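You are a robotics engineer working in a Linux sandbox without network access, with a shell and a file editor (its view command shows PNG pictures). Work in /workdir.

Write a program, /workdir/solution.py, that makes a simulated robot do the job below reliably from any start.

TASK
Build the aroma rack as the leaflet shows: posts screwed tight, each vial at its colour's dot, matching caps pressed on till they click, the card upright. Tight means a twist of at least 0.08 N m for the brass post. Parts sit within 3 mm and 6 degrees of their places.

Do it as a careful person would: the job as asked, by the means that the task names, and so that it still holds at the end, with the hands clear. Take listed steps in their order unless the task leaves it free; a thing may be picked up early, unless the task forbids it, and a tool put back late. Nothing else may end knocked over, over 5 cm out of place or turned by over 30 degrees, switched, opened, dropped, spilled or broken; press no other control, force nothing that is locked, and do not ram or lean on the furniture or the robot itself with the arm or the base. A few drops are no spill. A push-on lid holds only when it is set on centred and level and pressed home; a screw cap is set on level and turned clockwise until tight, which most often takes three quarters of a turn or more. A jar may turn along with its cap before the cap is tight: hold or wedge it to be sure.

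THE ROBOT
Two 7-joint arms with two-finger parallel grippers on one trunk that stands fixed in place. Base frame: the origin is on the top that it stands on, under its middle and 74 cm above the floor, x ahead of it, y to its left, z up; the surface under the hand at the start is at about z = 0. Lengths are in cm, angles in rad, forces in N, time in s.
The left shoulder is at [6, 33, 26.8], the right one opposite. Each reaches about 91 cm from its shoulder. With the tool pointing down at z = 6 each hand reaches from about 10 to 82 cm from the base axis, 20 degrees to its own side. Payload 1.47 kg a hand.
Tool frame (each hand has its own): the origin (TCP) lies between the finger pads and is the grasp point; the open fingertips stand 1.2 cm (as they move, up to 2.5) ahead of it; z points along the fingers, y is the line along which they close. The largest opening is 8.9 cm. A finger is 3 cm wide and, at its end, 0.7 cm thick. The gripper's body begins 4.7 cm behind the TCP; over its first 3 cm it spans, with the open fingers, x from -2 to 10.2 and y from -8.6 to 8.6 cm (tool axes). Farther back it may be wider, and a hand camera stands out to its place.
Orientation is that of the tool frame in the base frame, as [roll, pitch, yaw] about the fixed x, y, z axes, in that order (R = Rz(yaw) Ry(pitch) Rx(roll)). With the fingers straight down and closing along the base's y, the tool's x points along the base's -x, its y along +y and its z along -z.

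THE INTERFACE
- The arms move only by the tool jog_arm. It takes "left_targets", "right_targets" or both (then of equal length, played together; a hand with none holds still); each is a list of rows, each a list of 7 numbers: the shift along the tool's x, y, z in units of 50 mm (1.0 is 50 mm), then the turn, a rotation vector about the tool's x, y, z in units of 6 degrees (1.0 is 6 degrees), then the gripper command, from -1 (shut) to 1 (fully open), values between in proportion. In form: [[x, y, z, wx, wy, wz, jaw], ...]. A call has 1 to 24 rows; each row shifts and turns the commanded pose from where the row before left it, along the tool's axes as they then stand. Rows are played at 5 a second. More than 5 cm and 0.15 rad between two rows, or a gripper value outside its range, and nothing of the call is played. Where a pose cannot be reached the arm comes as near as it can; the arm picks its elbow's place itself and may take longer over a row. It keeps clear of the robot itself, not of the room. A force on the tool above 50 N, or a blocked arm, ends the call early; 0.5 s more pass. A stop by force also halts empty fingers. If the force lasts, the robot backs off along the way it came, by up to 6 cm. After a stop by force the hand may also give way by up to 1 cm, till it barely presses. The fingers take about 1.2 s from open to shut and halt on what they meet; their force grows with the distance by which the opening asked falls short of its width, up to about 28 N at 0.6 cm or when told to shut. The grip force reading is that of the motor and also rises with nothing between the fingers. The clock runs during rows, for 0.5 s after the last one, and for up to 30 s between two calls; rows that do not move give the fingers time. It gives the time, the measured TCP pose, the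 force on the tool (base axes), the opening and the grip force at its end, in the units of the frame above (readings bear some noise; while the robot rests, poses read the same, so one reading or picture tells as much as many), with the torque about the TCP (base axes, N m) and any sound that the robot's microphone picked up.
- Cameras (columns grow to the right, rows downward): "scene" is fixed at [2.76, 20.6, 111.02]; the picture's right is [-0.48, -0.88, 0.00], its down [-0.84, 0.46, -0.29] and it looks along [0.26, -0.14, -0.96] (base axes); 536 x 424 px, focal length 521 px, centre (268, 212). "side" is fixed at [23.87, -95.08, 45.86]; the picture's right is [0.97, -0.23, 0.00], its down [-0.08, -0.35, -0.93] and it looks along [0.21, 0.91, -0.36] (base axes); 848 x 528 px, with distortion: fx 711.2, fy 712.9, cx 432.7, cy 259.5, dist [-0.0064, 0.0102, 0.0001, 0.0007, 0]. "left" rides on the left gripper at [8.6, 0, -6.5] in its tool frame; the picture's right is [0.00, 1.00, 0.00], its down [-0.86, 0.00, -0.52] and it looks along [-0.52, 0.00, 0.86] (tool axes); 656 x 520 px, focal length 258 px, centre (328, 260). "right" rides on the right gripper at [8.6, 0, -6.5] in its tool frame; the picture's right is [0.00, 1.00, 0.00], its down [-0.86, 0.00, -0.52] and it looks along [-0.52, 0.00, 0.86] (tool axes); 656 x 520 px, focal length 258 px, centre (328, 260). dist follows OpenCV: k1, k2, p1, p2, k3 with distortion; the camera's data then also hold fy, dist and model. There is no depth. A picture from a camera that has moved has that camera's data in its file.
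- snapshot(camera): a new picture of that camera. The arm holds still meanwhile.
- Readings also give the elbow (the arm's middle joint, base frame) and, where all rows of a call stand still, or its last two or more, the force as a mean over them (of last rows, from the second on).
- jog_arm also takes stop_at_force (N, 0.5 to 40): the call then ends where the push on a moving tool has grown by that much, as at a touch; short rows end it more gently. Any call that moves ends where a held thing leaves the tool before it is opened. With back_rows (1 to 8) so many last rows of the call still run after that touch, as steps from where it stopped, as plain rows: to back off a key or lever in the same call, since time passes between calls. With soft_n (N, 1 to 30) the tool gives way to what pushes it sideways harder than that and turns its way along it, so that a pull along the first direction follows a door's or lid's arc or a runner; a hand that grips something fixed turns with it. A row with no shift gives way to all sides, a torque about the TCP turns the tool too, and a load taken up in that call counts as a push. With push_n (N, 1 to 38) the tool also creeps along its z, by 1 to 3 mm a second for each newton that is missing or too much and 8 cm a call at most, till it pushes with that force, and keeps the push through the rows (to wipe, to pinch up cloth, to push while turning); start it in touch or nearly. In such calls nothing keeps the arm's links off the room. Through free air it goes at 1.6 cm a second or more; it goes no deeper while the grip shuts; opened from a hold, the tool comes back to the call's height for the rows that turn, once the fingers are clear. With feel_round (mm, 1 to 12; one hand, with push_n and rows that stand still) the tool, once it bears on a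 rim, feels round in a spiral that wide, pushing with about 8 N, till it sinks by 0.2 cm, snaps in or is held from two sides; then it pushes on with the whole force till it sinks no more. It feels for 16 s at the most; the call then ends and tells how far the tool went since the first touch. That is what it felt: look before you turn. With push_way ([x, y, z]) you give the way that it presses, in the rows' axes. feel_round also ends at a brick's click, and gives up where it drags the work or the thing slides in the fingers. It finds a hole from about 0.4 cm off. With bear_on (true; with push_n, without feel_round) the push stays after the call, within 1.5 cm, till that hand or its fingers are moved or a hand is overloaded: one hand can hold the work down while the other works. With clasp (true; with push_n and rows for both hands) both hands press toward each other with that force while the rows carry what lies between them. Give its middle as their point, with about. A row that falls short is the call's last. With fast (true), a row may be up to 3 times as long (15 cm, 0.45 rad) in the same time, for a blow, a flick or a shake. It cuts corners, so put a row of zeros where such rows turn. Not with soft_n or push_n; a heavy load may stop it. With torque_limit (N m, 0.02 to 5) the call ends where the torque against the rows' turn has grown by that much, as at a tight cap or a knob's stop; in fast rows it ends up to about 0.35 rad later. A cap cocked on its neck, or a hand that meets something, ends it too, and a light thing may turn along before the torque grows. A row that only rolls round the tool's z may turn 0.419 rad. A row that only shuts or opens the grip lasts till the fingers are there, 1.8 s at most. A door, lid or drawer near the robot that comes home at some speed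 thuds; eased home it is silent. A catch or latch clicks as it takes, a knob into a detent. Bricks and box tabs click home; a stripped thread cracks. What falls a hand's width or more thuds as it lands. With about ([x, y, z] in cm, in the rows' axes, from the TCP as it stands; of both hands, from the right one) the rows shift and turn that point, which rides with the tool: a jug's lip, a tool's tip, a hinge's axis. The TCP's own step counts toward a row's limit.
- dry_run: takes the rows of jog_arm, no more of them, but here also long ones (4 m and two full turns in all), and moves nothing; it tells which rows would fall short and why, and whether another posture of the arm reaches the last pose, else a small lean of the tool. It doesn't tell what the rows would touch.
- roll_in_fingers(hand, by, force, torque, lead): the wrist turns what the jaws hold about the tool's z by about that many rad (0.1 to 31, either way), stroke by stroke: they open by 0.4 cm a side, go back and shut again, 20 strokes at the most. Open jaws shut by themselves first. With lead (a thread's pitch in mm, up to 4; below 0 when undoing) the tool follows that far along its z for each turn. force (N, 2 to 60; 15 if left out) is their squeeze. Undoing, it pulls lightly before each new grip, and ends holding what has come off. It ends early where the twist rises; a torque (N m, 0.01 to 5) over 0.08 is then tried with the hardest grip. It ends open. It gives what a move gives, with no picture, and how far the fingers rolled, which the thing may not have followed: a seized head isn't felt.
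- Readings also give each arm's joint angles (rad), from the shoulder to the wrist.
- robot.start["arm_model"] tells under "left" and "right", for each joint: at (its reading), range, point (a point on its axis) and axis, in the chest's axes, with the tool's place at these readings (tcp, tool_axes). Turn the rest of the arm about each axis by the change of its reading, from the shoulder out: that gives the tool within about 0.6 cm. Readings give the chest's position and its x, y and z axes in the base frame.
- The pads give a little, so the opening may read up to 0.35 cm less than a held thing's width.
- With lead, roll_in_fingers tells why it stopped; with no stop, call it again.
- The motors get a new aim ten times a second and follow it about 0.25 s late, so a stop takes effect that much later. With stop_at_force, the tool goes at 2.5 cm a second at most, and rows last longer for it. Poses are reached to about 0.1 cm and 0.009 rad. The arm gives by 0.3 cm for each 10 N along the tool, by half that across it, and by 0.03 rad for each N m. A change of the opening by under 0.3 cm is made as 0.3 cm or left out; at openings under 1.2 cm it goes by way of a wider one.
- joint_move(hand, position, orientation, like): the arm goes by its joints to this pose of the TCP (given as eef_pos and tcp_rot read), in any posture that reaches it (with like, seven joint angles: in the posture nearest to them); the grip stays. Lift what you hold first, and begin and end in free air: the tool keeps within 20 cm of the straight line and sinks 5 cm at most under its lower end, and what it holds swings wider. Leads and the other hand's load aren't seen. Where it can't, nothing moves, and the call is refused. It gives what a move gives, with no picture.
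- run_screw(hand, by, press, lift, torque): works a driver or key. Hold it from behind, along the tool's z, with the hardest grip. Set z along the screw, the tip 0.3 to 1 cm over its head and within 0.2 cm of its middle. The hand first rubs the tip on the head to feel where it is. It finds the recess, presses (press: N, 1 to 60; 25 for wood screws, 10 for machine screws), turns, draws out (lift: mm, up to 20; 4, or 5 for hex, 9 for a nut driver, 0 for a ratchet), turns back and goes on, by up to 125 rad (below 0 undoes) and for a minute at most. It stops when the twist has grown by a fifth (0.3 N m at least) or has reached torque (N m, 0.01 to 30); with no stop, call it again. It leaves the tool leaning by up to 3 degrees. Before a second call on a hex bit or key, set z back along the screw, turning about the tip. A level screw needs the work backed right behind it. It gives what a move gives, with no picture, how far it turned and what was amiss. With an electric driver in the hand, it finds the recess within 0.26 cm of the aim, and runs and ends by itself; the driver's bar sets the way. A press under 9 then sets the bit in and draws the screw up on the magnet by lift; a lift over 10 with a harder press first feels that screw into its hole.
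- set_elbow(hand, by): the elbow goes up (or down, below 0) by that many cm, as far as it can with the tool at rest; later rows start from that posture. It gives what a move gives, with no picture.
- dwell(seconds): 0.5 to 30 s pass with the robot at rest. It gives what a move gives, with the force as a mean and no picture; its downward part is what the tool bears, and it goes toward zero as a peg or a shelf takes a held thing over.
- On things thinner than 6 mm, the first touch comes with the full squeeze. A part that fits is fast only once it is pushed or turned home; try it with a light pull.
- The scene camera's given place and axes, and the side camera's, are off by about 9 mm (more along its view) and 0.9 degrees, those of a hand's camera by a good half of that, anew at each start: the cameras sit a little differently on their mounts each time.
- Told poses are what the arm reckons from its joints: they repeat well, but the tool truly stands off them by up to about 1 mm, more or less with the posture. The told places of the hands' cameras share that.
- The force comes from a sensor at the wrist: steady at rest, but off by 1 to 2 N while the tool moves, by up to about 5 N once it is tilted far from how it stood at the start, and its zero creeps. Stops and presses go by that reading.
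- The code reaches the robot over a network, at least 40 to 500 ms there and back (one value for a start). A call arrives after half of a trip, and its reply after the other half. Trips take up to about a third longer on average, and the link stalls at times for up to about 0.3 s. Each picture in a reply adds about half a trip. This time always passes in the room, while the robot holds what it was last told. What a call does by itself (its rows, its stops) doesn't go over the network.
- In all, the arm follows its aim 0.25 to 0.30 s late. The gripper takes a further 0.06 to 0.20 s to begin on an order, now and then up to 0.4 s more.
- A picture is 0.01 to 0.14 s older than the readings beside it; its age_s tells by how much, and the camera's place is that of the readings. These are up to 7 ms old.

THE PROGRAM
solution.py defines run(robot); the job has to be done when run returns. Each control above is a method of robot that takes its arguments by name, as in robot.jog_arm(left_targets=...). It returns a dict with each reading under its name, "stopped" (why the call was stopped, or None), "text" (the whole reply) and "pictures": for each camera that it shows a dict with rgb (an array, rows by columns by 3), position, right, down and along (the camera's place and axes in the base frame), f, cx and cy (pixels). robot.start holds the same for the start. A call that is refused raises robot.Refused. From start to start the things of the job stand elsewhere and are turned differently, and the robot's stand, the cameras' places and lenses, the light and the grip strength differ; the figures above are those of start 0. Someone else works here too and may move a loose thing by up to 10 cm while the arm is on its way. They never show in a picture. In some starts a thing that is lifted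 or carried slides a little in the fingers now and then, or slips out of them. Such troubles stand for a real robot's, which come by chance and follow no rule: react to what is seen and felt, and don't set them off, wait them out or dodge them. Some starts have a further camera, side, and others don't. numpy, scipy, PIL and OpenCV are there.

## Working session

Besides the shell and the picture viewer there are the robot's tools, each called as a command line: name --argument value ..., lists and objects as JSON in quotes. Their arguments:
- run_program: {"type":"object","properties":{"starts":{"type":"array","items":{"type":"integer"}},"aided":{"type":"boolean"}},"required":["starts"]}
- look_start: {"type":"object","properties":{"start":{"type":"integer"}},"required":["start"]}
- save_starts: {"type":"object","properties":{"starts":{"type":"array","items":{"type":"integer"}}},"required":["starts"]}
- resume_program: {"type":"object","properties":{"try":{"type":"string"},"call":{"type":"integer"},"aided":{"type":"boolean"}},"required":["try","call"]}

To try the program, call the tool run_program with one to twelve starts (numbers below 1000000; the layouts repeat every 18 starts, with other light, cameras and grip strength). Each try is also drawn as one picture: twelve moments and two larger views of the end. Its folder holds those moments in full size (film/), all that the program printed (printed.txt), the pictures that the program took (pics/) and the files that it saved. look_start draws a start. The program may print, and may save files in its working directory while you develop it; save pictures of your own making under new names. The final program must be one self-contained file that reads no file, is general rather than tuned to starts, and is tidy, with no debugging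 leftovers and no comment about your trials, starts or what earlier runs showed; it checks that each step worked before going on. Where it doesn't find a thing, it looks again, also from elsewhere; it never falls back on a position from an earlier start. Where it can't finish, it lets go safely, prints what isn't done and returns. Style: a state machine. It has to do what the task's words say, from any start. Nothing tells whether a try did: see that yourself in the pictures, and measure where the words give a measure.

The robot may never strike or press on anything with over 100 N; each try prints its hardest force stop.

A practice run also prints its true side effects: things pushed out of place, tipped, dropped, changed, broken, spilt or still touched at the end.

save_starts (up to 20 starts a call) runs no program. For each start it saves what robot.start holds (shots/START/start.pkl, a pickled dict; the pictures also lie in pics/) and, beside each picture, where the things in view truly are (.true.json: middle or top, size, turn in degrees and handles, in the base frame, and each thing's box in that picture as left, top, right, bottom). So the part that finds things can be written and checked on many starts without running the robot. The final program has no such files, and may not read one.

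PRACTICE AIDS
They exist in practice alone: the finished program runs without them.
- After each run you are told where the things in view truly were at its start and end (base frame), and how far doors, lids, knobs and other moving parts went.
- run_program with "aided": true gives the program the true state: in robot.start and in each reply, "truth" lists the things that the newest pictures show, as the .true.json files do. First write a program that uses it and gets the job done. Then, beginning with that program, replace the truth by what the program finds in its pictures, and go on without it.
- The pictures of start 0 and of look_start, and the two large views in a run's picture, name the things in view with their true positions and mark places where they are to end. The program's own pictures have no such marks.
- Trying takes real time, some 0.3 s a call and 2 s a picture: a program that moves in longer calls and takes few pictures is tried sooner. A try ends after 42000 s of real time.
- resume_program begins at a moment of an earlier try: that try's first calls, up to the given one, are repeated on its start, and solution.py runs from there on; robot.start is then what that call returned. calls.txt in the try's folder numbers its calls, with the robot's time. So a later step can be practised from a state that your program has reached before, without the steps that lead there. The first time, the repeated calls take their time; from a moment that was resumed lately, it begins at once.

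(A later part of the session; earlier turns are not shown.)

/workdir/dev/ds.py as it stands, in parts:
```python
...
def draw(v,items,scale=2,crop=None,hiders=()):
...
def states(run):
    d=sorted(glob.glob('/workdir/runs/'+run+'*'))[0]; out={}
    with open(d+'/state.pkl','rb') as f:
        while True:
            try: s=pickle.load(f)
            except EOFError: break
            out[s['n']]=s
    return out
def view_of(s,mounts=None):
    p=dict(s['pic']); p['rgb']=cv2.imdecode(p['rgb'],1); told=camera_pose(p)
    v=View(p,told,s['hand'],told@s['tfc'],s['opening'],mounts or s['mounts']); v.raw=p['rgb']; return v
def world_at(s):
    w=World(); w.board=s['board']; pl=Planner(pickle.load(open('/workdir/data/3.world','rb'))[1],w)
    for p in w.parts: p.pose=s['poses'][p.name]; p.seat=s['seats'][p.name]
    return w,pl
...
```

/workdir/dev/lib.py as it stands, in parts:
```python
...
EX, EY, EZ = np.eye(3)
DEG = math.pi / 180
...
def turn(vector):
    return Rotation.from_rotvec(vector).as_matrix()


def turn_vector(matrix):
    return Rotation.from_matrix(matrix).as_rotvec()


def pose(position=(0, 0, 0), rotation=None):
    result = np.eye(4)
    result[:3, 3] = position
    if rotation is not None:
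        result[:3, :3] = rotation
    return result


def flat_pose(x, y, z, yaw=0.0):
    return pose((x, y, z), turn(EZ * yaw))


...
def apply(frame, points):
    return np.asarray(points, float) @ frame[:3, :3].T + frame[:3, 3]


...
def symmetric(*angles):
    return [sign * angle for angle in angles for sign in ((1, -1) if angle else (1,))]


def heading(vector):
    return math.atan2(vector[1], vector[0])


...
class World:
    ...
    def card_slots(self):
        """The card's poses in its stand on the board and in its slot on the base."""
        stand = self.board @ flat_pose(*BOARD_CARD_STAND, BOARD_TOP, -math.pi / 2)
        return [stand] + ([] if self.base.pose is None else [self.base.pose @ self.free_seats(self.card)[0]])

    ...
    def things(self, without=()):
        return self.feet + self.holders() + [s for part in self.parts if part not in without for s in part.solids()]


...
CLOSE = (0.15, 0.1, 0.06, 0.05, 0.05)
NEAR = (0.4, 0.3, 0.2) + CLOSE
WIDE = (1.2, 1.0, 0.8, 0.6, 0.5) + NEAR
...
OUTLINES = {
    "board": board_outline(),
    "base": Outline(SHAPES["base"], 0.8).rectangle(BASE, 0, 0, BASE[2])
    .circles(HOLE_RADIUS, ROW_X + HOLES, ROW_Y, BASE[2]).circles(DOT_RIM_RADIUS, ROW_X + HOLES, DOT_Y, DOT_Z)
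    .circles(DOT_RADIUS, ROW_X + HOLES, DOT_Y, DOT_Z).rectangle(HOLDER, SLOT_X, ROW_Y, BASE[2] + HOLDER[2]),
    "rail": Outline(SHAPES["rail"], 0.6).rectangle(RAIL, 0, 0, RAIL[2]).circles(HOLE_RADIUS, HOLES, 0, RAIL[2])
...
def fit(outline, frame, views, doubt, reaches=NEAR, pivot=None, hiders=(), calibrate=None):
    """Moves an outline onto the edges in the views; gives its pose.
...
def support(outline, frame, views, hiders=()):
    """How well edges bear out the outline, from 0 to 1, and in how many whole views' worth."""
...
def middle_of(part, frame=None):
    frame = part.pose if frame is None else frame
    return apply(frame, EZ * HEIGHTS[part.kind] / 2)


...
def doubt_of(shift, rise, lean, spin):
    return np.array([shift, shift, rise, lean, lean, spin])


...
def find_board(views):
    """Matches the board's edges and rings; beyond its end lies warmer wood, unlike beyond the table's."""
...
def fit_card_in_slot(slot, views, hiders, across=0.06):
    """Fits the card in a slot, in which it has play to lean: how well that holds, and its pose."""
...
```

```bash
cd /workdir; grep -n "card" runs/070_start527/log.txt | head -12 | cut -c1-220; grep -n -B9 "TROUBLE put_back the card" runs/070_start527/log.txt | cut -c1-220; cat dev/note.py; sed -n '/^def fit_card_in_slot/,/^def /p;/^def merit/,/^def /p;/^def find_card/,/^def [a-z_]*(.*):$/p' src/g_find.py
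```

```text
239:[526 1154s p148] PLAN card seat right 1.29 0.00 0.30 6.00 
240:[529 1162s p149] confirm card 0.84 [-0.01  0.01 -0.  ] | err [-0.01 -0.06  0.06] tilt 0 est 0.3
241:[532 1168s p150] confirm card 0.72 [-0.03 -0.    0.  ] | err [-0.04 -0.07  0.06] tilt 0 est 0.3
245:[536 1173s p151] TROUBLE put_back the card has slipped out of the fingers 
246:[542 1181s p153] PLAN card seat right 1.92 0.00 0.42 6.00 
247:[545 1186s p154] confirm card 0.59 [ 0.05 -0.07  0.01] | err [ 0.56 -0.03 -0.  ] tilt 5 est 2.1
248:[548 1192s p155] confirm card 0.48 [-0.02 -0.01  0.  ] | err [ 0.55 -0.04  0.  ] tilt 5 est 1.8
282:[624 1291s p172] seated card 0.44 | err [-4.68  0.05  4.86] tilt 113 est 0.3
291:[630 1300s p174] seated card 0.20 | err [-4.69  0.09  4.86] tilt 113 est 0.3
236-[526 1154s p148] confirm base 0.75 [0.01 0.01 0.  ] | err [ 0.08 -0.08 -0.54] tilt 0 est 0.2
237-[526 1154s p148] vial top 0.61 [-0.08  0.22  0.  ] | err [-0.08  0.13  0.01] tilt 0 est 0.2
238-[526 1154s p148] seated black cap 0.77 | err [ 0.01 -0.09  0.06] tilt 0 est 0.2
239-[526 1154s p148] PLAN card seat right 1.29 0.00 0.30 6.00 
240-[529 1162s p149] confirm card 0.84 [-0.01  0.01 -0.  ] | err [-0.01 -0.06  0.06] tilt 0 est 0.3
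241-[532 1168s p150] confirm card 0.72 [-0.03 -0.    0.  ] | err [-0.04 -0.07  0.06] tilt 0 est 0.3
242-[533 1169s p150] grip 0.25 25.00 [ 0.05  0.77 -0.57] 
243-[534 1169s p151] in hand 0.83 [-0.02 -0.04 -0.  ] [-0.1   0.01 -0.23] 0.25 | err [-0.06 -0.1   0.05] tilt 0 est 0.5 true in hand [-0.06 -0.01  3.57]
244-[536 1173s p151] TROUBLE take the right hand was stopped: stopped in row 4 (right hand): the held thing left the tool; the commanded pose is now the measured one 
245:[536 1173s p151] TROUBLE put_back the card has slipped out of the fingers 

import pickle, os, sys
np.set_printoptions(precision=2, suppress=True, linewidth=200)
TRUTH = {}
NAMES = dict(zip(COLOURS, ('cherry', 'lemon', 'mint', 'violet', 'pepper')))
class Spy:
    def __init__(self, robot):
        self._r = robot; self.start = robot.start; self.Refused = robot.Refused; self.n = 0; self.t = 0; self.pics = 0
        TRUTH['spy'] = self
    def __getattr__(self, name):
        f = getattr(self._r, name)
        def g(**k):
            self.n += 1; self.pics += name == 'snapshot'
            try: r = f(**k)
            except self.Refused as e:
                if name == 'joint_move':
                    b = TRUTH['eyes'].body
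                    note('REFUSED', k['hand'], 'from', b.posture(k['hand']), 'like', np.array(k['like']), 'at', np.array(k['position']), 'other', b.posture(OTHER[k['hand']]), b.opening(k['hand']))
                raise
            self.t = r.get('t', self.t)
            if r.get('truth'): TRUTH['now'] = r['truth']
            if name == 'snapshot' and 'eyes' in TRUTH:
                e = TRUTH['eyes']; h = k['camera']; p = dict(r['pictures'][h]); p['rgb'] = cv2.imencode('.png', np.asarray(p['rgb']))[1]
                with open('state.pkl', 'ab') as f_:
                    pickle.dump(dict(n=self.pics, hand=h, pic=p, mounts=dict(e.mounts), tfc=e.tool_from_camera[h], opening=e.body.opening(h), board=e.world.board,
                        poses={q.name: q.pose for q in e.world.parts}, seats={q.name: q.seat for q in e.world.parts}, truth=r.get('truth'), load=e.body.load[h] and (e.body.load[h][0].name, e.body.load[h][1]),
                        q={x: e.body.posture(x) for x in HANDS}), f_)
            return r
        return g
def note(*a, part=None, frame=None):
    extra = ''
    if part is not None and 'now' in TRUTH:
        name = {'vial': NAMES.get(part.colour), 'cap': part.colour}.get(part.kind, part.kind)
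        c = middle_of(part, frame)
        ts = [t for t in TRUTH['now'] if name in t['name']]
        if ts:
            t = min(ts, key=lambda t: length(c - t['centre'])); extra = f"| err {c - t['centre']} tilt {t['tilt']} est {tilt(frame)/DEG:.1f}"
            if a[0] == 'in hand':
                b = TRUTH['eyes'].body; h = [h for h in HANDS if b.load[h]][0]; extra += f" true in hand {apply(inverse(b.tool(h)), t['centre'])}"
    s = TRUTH.get('spy')
    if s is None: return
    with open('log.txt', 'a') as f_:
        print(' '.join(str(y) for y in [f'[{s.n} {s.t:.0f}s p{s.pics}]', *[f'{x:.2f}' if isinstance(x, (float, np.floating)) else x for x in a], extra]).replace('\n', ''), file=f_)

def sound(body):
    known = ('left_', 'right_', 'chest', 't:')
    return ' | '.join(l for l in body.reading['text'].splitlines() if not l.startswith(known) and not l.startswith('stopped in row'))
def fit_card_in_slot(slot, views, hiders, across=0.06):
    """Fits the card in a slot, in which it has play to lean: how well that holds, and its pose."""
    doubt, found = np.array([0.15, across, 0.02, 0.05, 0.003, 0.012]), []
    for angle in symmetric(0, 2.5, 5):
        frame = fit(OUTLINES["card"], slot @ pose(rotation=turn(EX * angle * DEG)), views, doubt, NEAR, slot, hiders)
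        score, amount = support(OUTLINES["card"], frame, views, hiders)
        found.append((score * min(1, amount / 0.3), frame))
    return max(found, key=lambda entry: entry[0])


def find_card(views, world, top):
def find_card(views, world, top):
    """Looks for the card upright in its stand or its slot, and else wherever it may have fallen."""
    hiders, found = world.things([world.card]), [(0.35, None)]
    for slot in world.card_slots():
        near = nearest_views(views, apply(slot, 7 * EZ), 4)
        found += [fit_card_in_slot(slot, near, hiders)] if near else []
    if max(score for score, _ in found) < 0.55:
        found += find_fallen_card(views, world, top)
    return max(found, key=lambda entry: entry[0])[1]


def dot_rows(view, top):
def merit(part, frame, views, hiders, outline=None, by_colour=False):
    """How well the views bear out that the part is at that pose, from 0 to 1.

    Glare or shade may hide a colour, so clear edges count without it, unless parts are told apart by colour.
    """
    score, amount = support(outline or OUTLINES[part.kind], frame, views, hiders)
    if part.kind in PAINTED:
        share = colour_share(part, frame, views, hiders)
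        score *= min(1, max(0.7 if share is None else share / 0.4, 0 if by_colour else (score - 0.4) / 0.25))
    if part.kind == "cap":
        score *= np.clip(0.9 + 0.1 * frame[2, 2] + 2 * hollow_evidence(frame, views, hiders), 0.1, 1)
    return score * min(1, amount / 0.3)


def colour_spots(part, views, world, top, heights):
```

```bash
cd /workdir; grep -h "seated card" runs/0[2-6]*/log.txt | awk '{print $6, $(NF-2)}' | awk '{ if ($2<8) a=a" "$1; else b=b" "$1"("$2")" } END {print "upright:",a; print "fallen:",b}' | fold -w 200; cd dev; cat > t527.py <<'E'
from ds import *
S=states('070_start527')
ims=[]
for n in (153,154,155):
    s=S[n]; v=view_of(s); w,pl=world_at(s); hid=w.things([w.card]); slot=w.card_slots()[0]
    print(n,[ (t['centre'],t['tilt'],t['yaw']) for t in s['truth'] if 'card' in t['name']], slot[:3,3])
    for angle in symmetric(0,2.5,5,7.5):
        f=fit(OUTLINES['card'],slot@pose(rotation=turn(EX*angle*DEG)),[v],np.array([0.15,0.06,0.02,0.05,0.003,0.012]),NEAR,slot,hid)
        print('  ',angle,np.array(support(OUTLINES['card'],f,[v],hid)),middle_of(w.card,f),round(turn_vector(slot[:3,:3].T@f[:3,:3])[0]/DEG,1))
    sc,f=fit_card_in_slot(slot,[v],hid)
    ims.append(draw(v,[(OUTLINES['card'],f)],3,(apply(slot,6*EZ),600),hid))
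cv2.imwrite('/workdir/v/a.png',np.hstack(ims))
E
python t527.py
```

```text
upright:  0.87 0.67 0.87 0.55 0.84 0.64 0.95 0.72 0.43 0.83 0.33 0.77 0.85 0.76 0.69 0.57 0.85 0.53 0.73 0.56 0.73 0.83 0.73 0.64 0.70 0.59 0.85 0.56 0.81 0.54 0.85 0.71 0.67 0.91 0.35 0.94 0.90 0.75 
0.57 0.52 0.53 0.74 0.74 0.85 0.73 0.42 0.39 0.69 0.76 0.21 0.84 0.78 0.84 0.75 0.83 0.73 0.43 0.84 0.76 0.46 0.73 0.78 0.81 0.75 0.94 0.74 0.52 0.78 0.80 0.92 0.74 0.34 0.92 0.73 0.51 0.74 0.79 0.46 
0.83 0.80 0.30 0.95 0.69 0.80 0.72 0.39 0.64 0.59 0.41 0.55 0.85 0.85 0.34 0.53 0.56 0.77 0.70 0.41 0.94 0.64 0.45 0.85 0.86 0.75 0.85 0.76 0.72 0.50 0.56 0.85 0.62 0.47 0.34 0.53 0.38 0.85 0.79 0.52 
0.47 0.60 0.70 0.36 0.93 0.77 0.77 0.38 0.52 0.76 0.79 0.81 0.60 0.41 0.70 0.26 0.69 0.36 0.61 0.33 0.93 0.47 0.88 0.61 0.32 0.95 0.63 0.61 0.86 0.75 0.66 0.92 0.67 0.36 0.83 0.71 0.43 0.95 0.68 0.24 
0.94 0.66 0.81 0.69 0.70 0.74 0.44 0.93 0.66 0.44 0.85 0.39 0.57 0.48 0.43 0.95 0.59 0.59 0.92 0.95 0.76 0.71 0.73 0.67 0.62 0.63 0.85 0.82 0.93 0.81 0.57 0.91 0.66
fallen:  0.35(112) 0.09(108) 0.09(108)
153 [([40.5, -35.8, 5.4], 5, -90.0)] [ 41.23 -35.68   0.9 ]
   0 [0.38 0.65] [ 41.22 -35.71   5.4 ] -0.1
   2.5 [0.47 0.65] [ 41.05 -35.75   5.4 ] 1.9
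   -2.5 [0.37 0.65] [ 41.41 -35.62   5.4 ] -2.5
   5 [0.38 0.65] [ 40.92 -35.83   5.39] 3.6
   -5 [0.32 0.65] [ 41.61 -35.53   5.38] -5.0
   7.5 [0.38 0.65] [ 40.91 -35.82   5.39] 3.7
   -7.5 [0.3  0.65] [ 41.79 -35.43   5.36] -7.2
154 [([40.5, -35.8, 5.4], 5, -90.0)] [ 41.23 -35.68   0.9 ]
   0 [0.31 0.69] [ 41.16 -35.73   5.4 ] 1.1
   2.5 [0.59 0.69] [ 41.06 -35.83   5.4 ] 2.1
   -2.5 [0.35 0.66] [ 41.16 -35.7    5.4 ] -0.4
   5 [0.37 0.66] [ 40.87 -35.61   5.39] 4.3
   -5 [0.1  0.66] [ 41.44 -35.66   5.4 ] -2.8
   7.5 [0.27 0.65] [ 40.7  -35.73   5.37] 7.2
   -7.5 [0.08 0.66] [ 41.71 -35.76   5.37] -6.6
155 [([40.5, -35.8, 5.4], 5, -90.0)] [ 41.22 -35.68   0.9 ]
   0 [0.3  0.54] [ 41.16 -35.84   5.4 ] -0.5
   2.5 [0.38 0.59] [ 41.06 -35.84   5.4 ] 1.7
   -2.5 [0.2  0.48] [ 41.43 -35.79   5.4 ] -2.3
   5 [0.38 0.48] [ 40.8  -35.71   5.38] 5.5
   -5 [0.15 0.46] [ 41.57 -35.72   5.39] -4.3
   7.5 [0.32 0.44] [ 40.67 -35.7    5.36] 7.6
   -7.5 [0.12 0.43] [ 41.74 -35.79   5.37] -6.7
```

View /workdir/v/a.png

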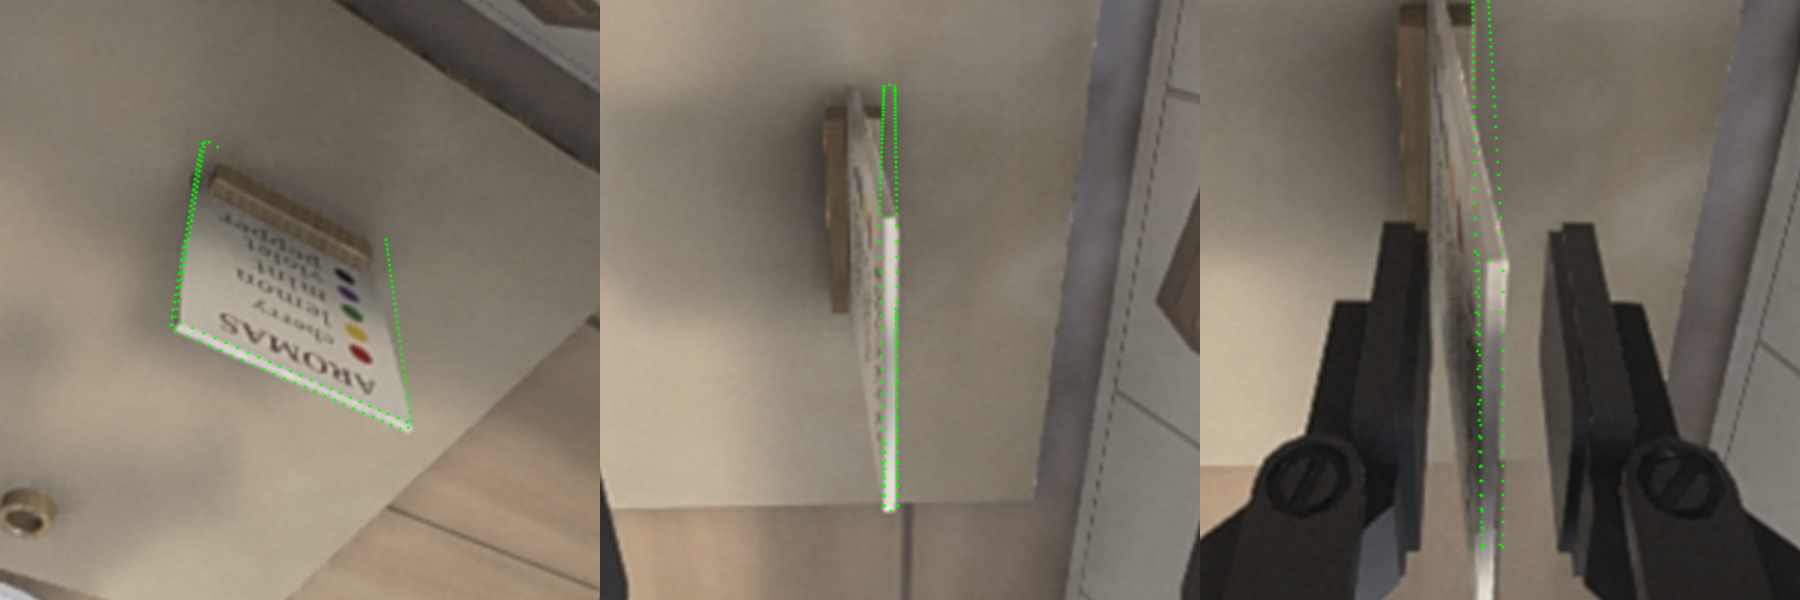

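```bash
cd /workdir/dev; cat > t527b.py <<'E'
from ds import *
import os
S=states('070_start527')
for n in sorted(S)[::12]:
    b=S[n]['board']
    if b is not None: print(n,b[:3,3],round(heading(b[:3,0])/DEG,2),end=' | ')
print()
for d in sorted(glob.glob('/workdir/runs/0[3-7]*')):
    if not os.path.exists(d+'/state.pkl'): continue
    S=states(os.path.basename(d)); ks=sorted(S)
    tb=[t for s in S.values() for t in (s['truth'] or []) if 'board' in t['name']]
    tv=[t for t in (S[ks[0]]['truth'] or []) if 'cherry' in t['name']]
    if not tb or len(ks)<40: continue
    e=[(S[k]['board'][:2,3]-tb[-1]['centre'][:2]) for k in (ks[26],ks[-1]) if S[k]['board'] is not None]
    if np.abs(e).max()>0.25: print(os.path.basename(d),np.array(e).ravel())
    else: print('.',end='')
E
python t527b.py; sed -n '/^def find_board/,/^def find_base/p' ../src/g_find.py; sed -n '/^class TopView/,/^def /p' ../src/g_find.py; grep -n "board" ../runs/070_start527/log.txt | head
```

```text
13 [31.47 -8.4  -0.  ] 0.46 | 25 [31.27 -7.86 -0.  ] 1.02 | 37 [31.27 -7.84 -0.  ] 1.01 | 49 [31.23 -7.81 -0.  ] 1.01 | 61 [31.24 -7.82  0.  ] 1.01 | 73 [31.22 -7.82  0.  ] 1.01 | 85 [31.21 -7.82 -0.  ] 1.01 | 97 [31.19 -7.87 -0.  ] 1.0 | 109 [31.21 -7.87 -0.  ] 0.99 | 121 [31.23 -7.84 -0.  ] 0.99 | 133 [31.24 -7.87 -0.  ] 0.99 | 145 [31.23 -7.85 -0.  ] 0.99 | 157 [31.24 -7.84 -0.  ] 0.99 | 169 [31.24 -7.84 -0.  ] 0.99 | 
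030_start396 [-0.02  0.26 -0.04 -0.  ]
..............................047_start475 [ 0.04 -0.05 -0.02 -0.34]
............050_start475 [ 0.13 -0.03 -0.02 -0.32]
.........057_start518 [ 0.09 -0.41 -0.1   0.14]
059_start518 [ 0.09 -0.35 -0.05  0.15]
....070_start527 [ 0.47 -0.07  0.44 -0.04]
def find_board(views):
    """Matches the board's edges and rings; beyond its end lies warmer wood, unlike beyond the table's."""
    top, outline = TopView(step=0.25), Outline([], 1.0).rectangle(BOARD, 0, 0, BOARD_TOP)
    field, warmth = top.edge_field(views, BOARD_TOP), cv2.blur(top.colour_map(views, "warm", BOARD_TOP), (9, 90))
    rings = cv2.dilate(top.rings(top.edge_field(views, BOARD_TOP + RING_HEIGHT), RING_RADIUS), None, iterations=2)
    beyond, within = (top.read(warmth, top.points - (BOARD[1] / 2 + step) * EY) for step in (2.5, -2.5))
    likely = (np.abs(top.points[..., 0] - 33) < 14) & (np.abs(top.points[..., 1]) < 20)
    scores = {}
    for yaw in np.arange(-6, 6.1, 0.5) * DEG:
        ringed = sum(top.read(rings, top.points + turn(EZ * yaw) @ (x, y, 0)) for x, y in BOARD_RINGS)
        scores[yaw] = likely * (top.match(field, outline, yaw) + 0.2 * ringed + np.minimum(beyond - within, 0.04))
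    yaw = max(scores, key=lambda angle: scores[angle].max())
    note("board", scores[yaw].max(), np.where(np.abs(top.points[..., 1] - top.points.reshape(-1, 3)[scores[yaw].argmax()][1]) > 3, scores[yaw], 0).max())
    frame = flat_pose(*top.points.reshape(-1, 3)[scores[yaw].argmax()], yaw)
    frame = fit(outline, frame, views, doubt_of(0.5, 1e-3, 1e-4, 0.01))
    return frame if support(outline, frame, views)[0] > 0.15 else None


def find_base(views, world, top):
class TopView:
    """A patch of the table as a grid, on which pictures are laid out as if seen from above."""

    def __init__(self, low=TABLE_LOW, high=TABLE_HIGH, step=0.15):
        self.low, self.step = np.maximum(low, TABLE_LOW), step
        axes = [np.arange(a, max(b, a + 1), step) for a, b in zip(self.low, np.minimum(high, TABLE_HIGH))]
        self.points = np.stack(np.meshgrid(*axes, [0.0], indexing="ij"), -1)[:, :, 0].astype(np.float32)

    def lay(self, view, image, height):
        """The image on the grid at that height, and how much each cell of it is worth."""
        frame = view.frame.astype(np.float32)
        offsets = self.points - frame[:3, 3]
        offsets[..., 2] += height
        local = cv2.transform(offsets, frame[:3, :3].T)
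        pixels = view.centre.astype(np.float32) + view.focus * local[..., :2] / np.maximum(local[..., 2:], 0.1)
        steepness = -offsets[..., 2] / np.sqrt(np.einsum("ijk,ijk->ij", offsets, offsets))
        worth = view.read(view.clear, pixels / 8) * np.clip(5 * (steepness - 0.5), 0, 1)
        return view.read(image, pixels), worth * cv2.inRange(pixels, (4, 4), tuple(view.size - 5.0)) / 255

    def edge_field(self, views, height):
        """The edges that the views agree on at that height, as doubled angles of their normals."""
        field, total = 0.0, 0.0
        for view in views:
            lab, worth = self.lay(view, view.lab, height)
            dx, dy = (cv2.Sobel(lab, -1, *order, scale=1 / 8) for order in ((0, 1), (1, 0)))
            xx, yy, xy = ((a * b).sum(-1) for a, b in ((dx, dx), (dy, dy), (dx, dy)))
            field = field + np.dstack([xx - yy, 2 * xy]) * (worth / (xx + yy + 1.5 ** 2))[..., None]
            total = total + worth
        return field / np.maximum(total, min(len(views), 1.5))[..., None]

    def match(self, field, outline, yaw=0.0):
        """For each cell, how well the edges follow a flat outline that is centred on it."""
        cells = np.round((outline.points @ turn(EZ * yaw).T)[:, :2] / self.step).astype(int)
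        angles = 2 * (np.arctan2(outline.tangents[:, 1], outline.tangents[:, 0]) + yaw)
        half = np.abs(cells).max(0)
        result = 0.0
        for channel, weights in enumerate((np.cos(angles), np.sin(angles))):
            kernel = np.zeros(2 * half + 1, np.float32)
            np.add.at(kernel, tuple((cells + half).T), -weights / len(cells))
            result = result + cv2.filter2D(field[..., channel], -1, kernel, borderType=cv2.BORDER_CONSTANT)
        return result

    def rings(self, field, radius):
        return self.match(field, Outline([], 0.1).circles(radius, [0], 0, 0))

    def peaks(self, scores, count, apart=1.2, least=0.0):
        size = 2 * round(apart / self.step) + 1
        tops = (scores >= cv2.dilate(scores, np.ones((size, size), np.uint8))) & (scores > least)
        return self.points[tops][np.argsort(-scores[tops])[:count]].astype(float)

    def read(self, scores, points):
        cells = ((points[..., :2] - self.low) / self.step)[..., ::-1].astype(np.float32)
        return cv2.remap(scores, cells, None, cv2.INTER_LINEAR)

    def rows(self, combs, count, yaws):
        """Poses at which rows of five circles, given as (ring scores, sideways offset), fit best."""
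        middles = self.peaks(combs[0][0], 60)
        if not len(middles):
            return []
        along = np.array([level(yaw) for yaw in yaws])
        scores = np.mean([np.sqrt(np.maximum(self.read(cv2.dilate(rings, None), middles[:, None] + x * along
                                                       + y * np.cross(EZ, along)), 0))
                          for rings, y in combs for x in HOLES], 0)
        return [(scores[index].max(), flat_pose(*middles[index], yaws[scores[index].argmax()]))
                for index in np.argsort(-scores.max(1))[:count]]

    def colour_map(self, views, colour, height):
        """How much the views agree on seeing the colour at that height over each cell."""
        agreed, total = 0.0, 0.0
        for view in views:
            layer, worth = self.lay(view, view.likeness(colour), height)
            agreed, total = agreed + layer * worth, total + worth
        return agreed / np.maximum(total, 0.7)


def patch_around(point, reach):
1:[19 33s p6] board 0.59 0.47 
2:[39 69s p12] board 0.66 0.50 
```

```bash
cd /workdir/dev; cat > t527c.py <<'E'
from ds import *
S=states('070_start527'); m=S[30]['mounts']
views=[view_of(S[n],m) for n in range(1,13)]
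true=flat_pose(30.75,-7.8,0,0); est=S[30]['board']
O=OUTLINES['board']
print('true',support(O,true,views),'est',support(O,est,views))
f=fit(O,true,views,doubt_of(0.5,1e-3,1e-4,0.01),CLOSE); print(f[:3,3],heading(f[:3,0])/DEG,support(O,f,views))
f=fit(O,true,views,doubt_of(0.5,1e-3,1e-4,0.01),WIDE); print(f[:3,3],heading(f[:3,0])/DEG,support(O,f,views))
ims=[draw(views[i],[(O,est)],1) for i in (0,1,2,4,6,7)]
cv2.imwrite('/workdir/v/a.png',np.vstack([np.hstack(ims[:3]),np.hstack(ims[3:])]))
E
python t527c.py
```

```text
true (np.float64(0.6098741015613098), 5.740458015267175) est (np.float64(0.3135334431141833), 5.702290076335878)
[30.73 -7.85  0.  ] -0.020527401218944454 (np.float64(0.6268013406866881), 5.748091603053435)
[30.73 -7.85  0.  ] -0.020458139465077907 (np.float64(0.6268645464013516), 5.748091603053435)
```

View /workdir/v/a.png

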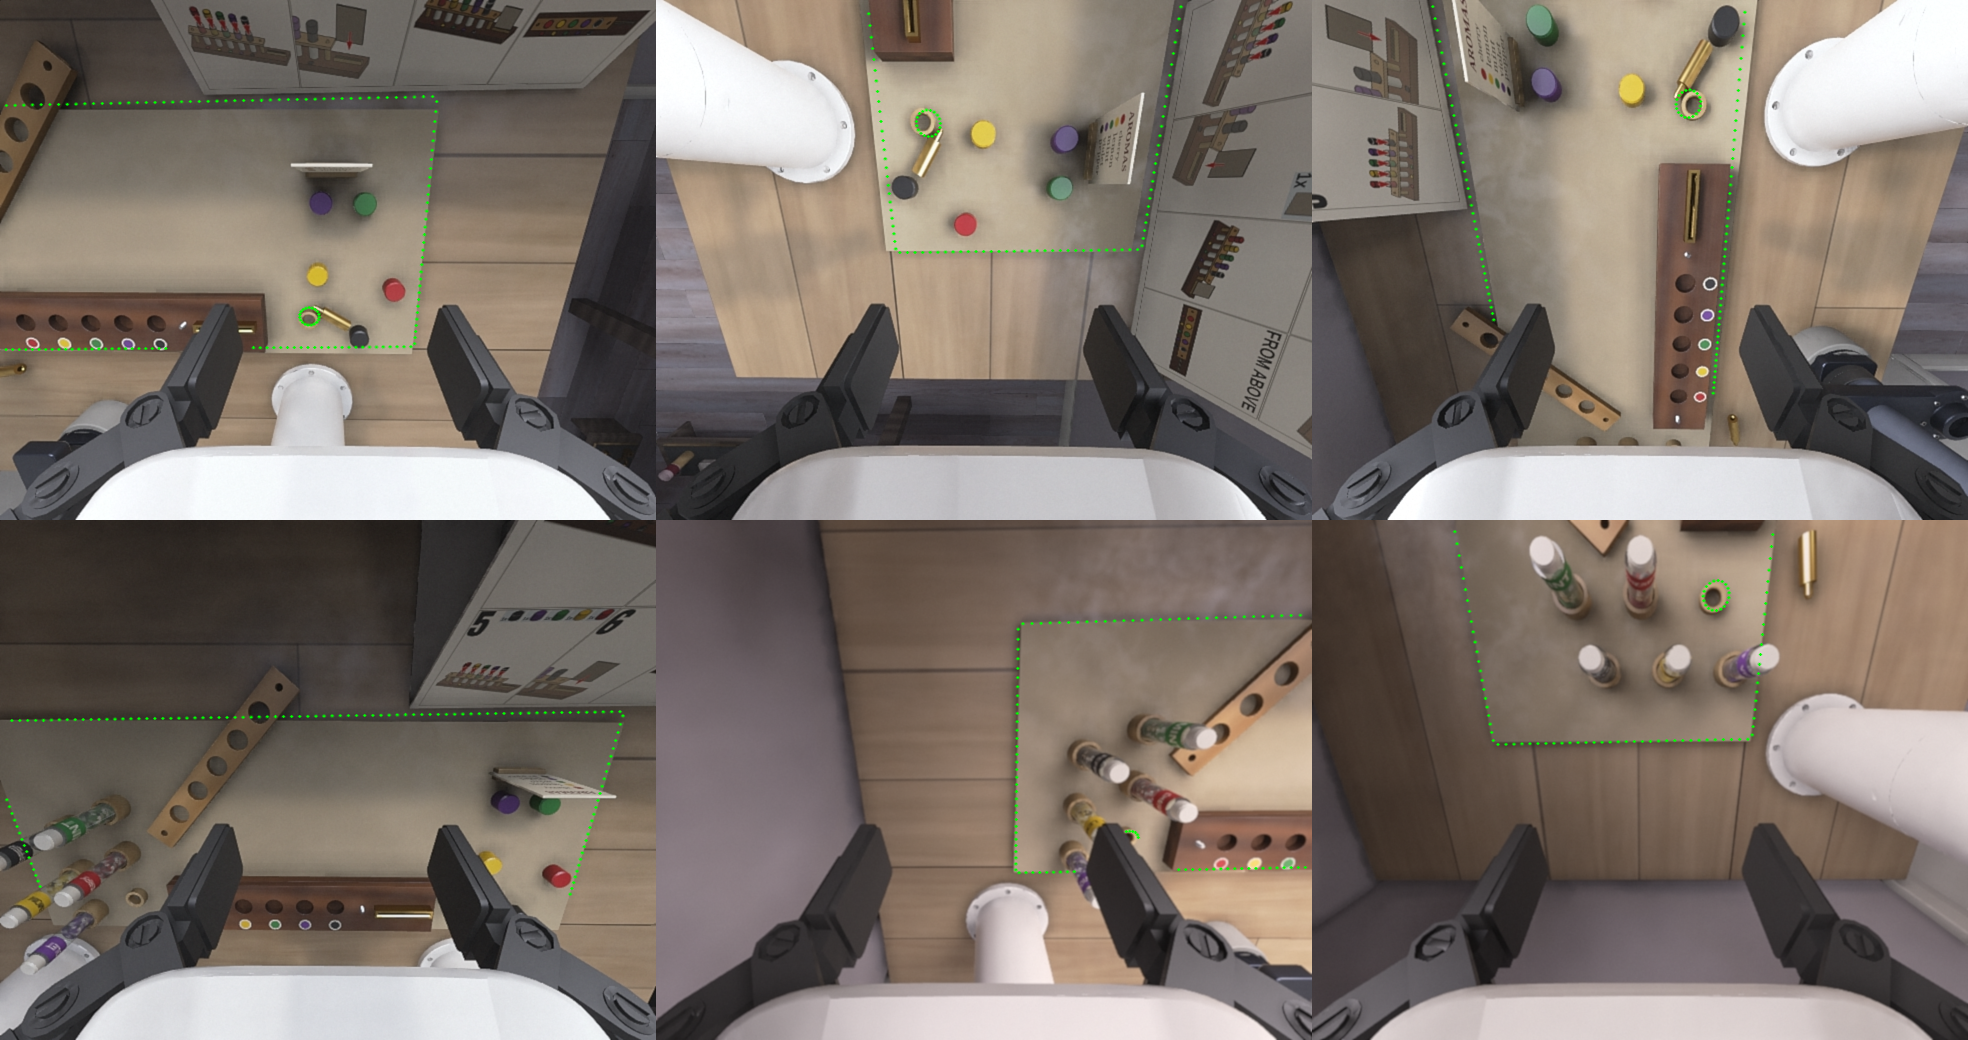

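```bash
cd /workdir/dev; cat > t527d.py <<'E'
from ds import *
import os
from multiprocessing import Pool
O=OUTLINES['board']
def one(d):
    S=states(os.path.basename(d)); ks=sorted(S)
    tb=[t for s in S.values() for t in (s['truth'] or []) if 'board' in t['name']]
    if len(ks)<100 or not tb: return None
    m=S[ks[30]]['mounts']; views=[view_of(S[n],m) for n in ks[:12]]
    old=S[ks[26]]['board']
    if old is None: return None
    t=time.time(); new=find_board(views); t=time.time()-t
    if new is None: return os.path.basename(d),'NONE'
    er=lambda f:np.r_[f[:2,3]-tb[0]['centre'][:2],(heading(f[:3,0])/DEG-tb[0]['yaw']-90+180)%360-180]
    return os.path.basename(d),er(old),round(support(O,old,views)[0],2),er(new),round(support(O,new,views)[0],2),round(t,1)
ds=[d for d in sorted(glob.glob('/workdir/runs/0[3-7]*')) if os.path.exists(d+'/state.pkl')]
with Pool(2) as p:
    for r in p.imap(one,ds):
        if r: print(*r,flush=True)
E
timeout 560 python t527d.py
```

```text
030_start396 [0.08 0.26 0.51] 0.28 [0.08 0.26 0.51] 0.28 1.6
030_start397 [0.08 0.1  0.47] 0.55 [-0.    0.1   0.47] 0.63 1.6
030_start399 [-0.01  0.01 -0.02] 0.69 [ 0.    0.04 -0.02] 0.7 1.5
030_start400 [0.02 0.03 0.14] 0.56 [-0.01 -0.02  0.15] 0.59 1.5
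030_start403 [-0.01  0.04  0.03] 0.62 [-0.08  0.03  0.03] 0.68 1.6
030_start405 [ 0.15 -0.07 -0.18] 0.52 [ 0.09 -0.12 -0.19] 0.54 1.6
030_start407 [ 0.01  0.04 -0.  ] 0.61 [ 0.    0.05 -0.  ] 0.62 1.5
030_start409 [ 0.07 -0.09 -0.09] 0.73 [ 0.05 -0.1  -0.09] 0.73 1.6
030_start411 [-0.01  0.08 -0.08] 0.53 [ 0.06  0.05 -0.09] 0.58 1.6
030_start413 [0.03 0.06 0.03] 0.64 [0.04 0.04 0.02] 0.64 1.5
042_start416 [ 0.03 -0.01 -0.02] 0.63 [ 0.01 -0.03 -0.01] 0.64 1.6
042_start418 [0.12 0.02 0.09] 0.49 [ 0.07 -0.03  0.11] 0.53 1.5
042_start420 [-0.05 -0.03 -0.04] 0.63 [-0.06 -0.04 -0.03] 0.63 1.6
042_start422 [ 0.04 -0.06 -0.  ] 0.54 [-0.01 -0.02 -0.02] 0.57 1.6
042_start424 [-0.03 -0.03 -0.01] 0.7 [-0.01 -0.03 -0.01] 0.7 1.6
042_start426 [ 0.06 -0.    0.11] 0.69 [0.05 0.05 0.11] 0.7 1.5
042_start428 [-0.01 -0.02  0.16] 0.7 [-0.03  0.    0.17] 0.71 1.5
042_start430 [ 0.    0.08 -0.01] 0.68 [ 0.03  0.07 -0.01] 0.69 1.4
044_start433 [0.17 0.03 0.43] 0.53 [0.09 0.04 0.42] 0.6 1.5
044_start435 [ 0.02 -0.   -0.02] 0.69 [ 0.02  0.01 -0.02] 0.69 1.5
044_start437 [-0.09 -0.01 -0.04] 0.69 [-0.06 -0.01 -0.04] 0.7 1.5
044_start439 [0.05 0.01 0.01] 0.58 [0.12 0.01 0.01] 0.63 1.4
044_start441 [-0.01 -0.05  0.01] 0.7 [-0.03 -0.05  0.  ] 0.7 1.6
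044_start443 [-0.01 -0.04  0.02] 0.55 [-0.09 -0.05  0.02] 0.62 1.5
044_start445 [ 0.08 -0.02  0.01] 0.72 [ 0.03 -0.02  0.01] 0.76 1.5
044_start447 [ 0.01  0.06 -0.06] 0.52 [ 0.09  0.01 -0.07] 0.6 1.6
047_start454 [-0.01 -0.04  0.06] 0.58 [-0.01 -0.02  0.06] 0.58 1.4
047_start469 [ 0.08 -0.01  0.49] 0.57 [ 0.05 -0.01  0.49] 0.57 1.4
047_start471 [ 0.09  0.   -0.17] 0.45 [ 0.12 -0.07 -0.17] 0.45 1.5
047_start473 [-0.   -0.03  0.03] 0.64 [-0.   -0.01  0.03] 0.64 1.5
047_start475 [ 0.04 -0.05 -0.09] 0.52 [ 0.01 -0.02 -0.1 ] 0.53 1.4
047_start477 [0.07 0.01 0.01] 0.68 [0.03 0.02 0.  ] 0.7 1.6
048_start469 [ 0.04 -0.05  0.48] 0.63 [-0.   -0.05  0.36] 0.68 1.5
049_start469 [ 0.06 -0.01  0.52] 0.57 [ 0.05 -0.01  0.51] 0.57 1.4
049_start470 [-0.02 -0.1   0.03] 0.67 [-0.07 -0.09  0.02] 0.72 1.5
049_start478 [ 0.03  0.04 -0.02] 0.64 [ 0.04  0.04 -0.02] 0.64 1.6
049_start480 [-0.05  0.05  0.14] 0.58 [0.03 0.06 0.16] 0.66 1.4
049_start482 [ 0.13 -0.02  0.32] 0.49 [ 0.01 -0.05  0.33] 0.63 1.6
049_start484 [ 0.06  0.01 -0.17] 0.72 [ 0.09  0.02 -0.18] 0.74 1.5
050_start469 [ 0.1  -0.03  0.52] 0.54 [ 0.05 -0.03  0.52] 0.57 1.7
050_start470 [-0.02 -0.11  0.02] 0.67 [-0.07 -0.08  0.02] 0.72 1.4
050_start471 [ 0.04  0.01 -0.14] 0.43 [ 0.11 -0.07 -0.15] 0.45 1.4
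050_start473 [-0.01 -0.02  0.05] 0.63 [-0.01 -0.02  0.05] 0.63 1.3
050_start475 [ 0.13 -0.03 -0.14] 0.44 [-0.02 -0.03 -0.17] 0.52 1.6
050_start478 [ 0.03  0.05 -0.03] 0.64 [ 0.03  0.05 -0.03] 0.64 1.5
050_start480 [-0.04  0.05  0.15] 0.58 [0.04 0.05 0.17] 0.66 1.6
050_start482 [ 0.13 -0.03  0.32] 0.5 [ 0.01 -0.04  0.33] 0.64 1.4
051_start470 [-0.02 -0.11  0.02] 0.69 [-0.07 -0.1   0.01] 0.72 1.4
051_start475 [ 0.11 -0.09 -0.15] 0.46 [-0.   -0.07 -0.18] 0.51 1.4
051_start480 [-0.03  0.06  0.16] 0.6 [0.04 0.05 0.17] 0.66 1.4
051_start482 [ 0.14 -0.03  0.34] 0.5 [ 0.01 -0.05  0.35] 0.64 1.5
051_start486 [-0.    0.02  0.01] 0.56 [0.01 0.02 0.  ] 0.56 1.5
051_start489 [0.11 0.03 0.02] 0.56 [ 0.04 -0.01  0.02] 0.61 1.5
057_start518 [ 0.09 -0.41  0.52] 0.35 [-0.03  0.12  0.18] 0.72 1.6
063_start516 [0.13 0.01 0.09] 0.68 [0.09 0.01 0.09] 0.71 1.5
064_start516 [0.12 0.02 0.09] 0.65 [0.08 0.02 0.09] 0.69 1.4
065_start516 [0.07 0.02 0.09] 0.71 [0.08 0.02 0.09] 0.71 1.4
066_start516 [0.08 0.02 0.07] 0.7 [0.08 0.02 0.08] 0.7 1.3
070_start527 [ 0.57 -0.07  1.02] 0.32 [ 0.03 -0.05 -0.02] 0.63 1.3
```

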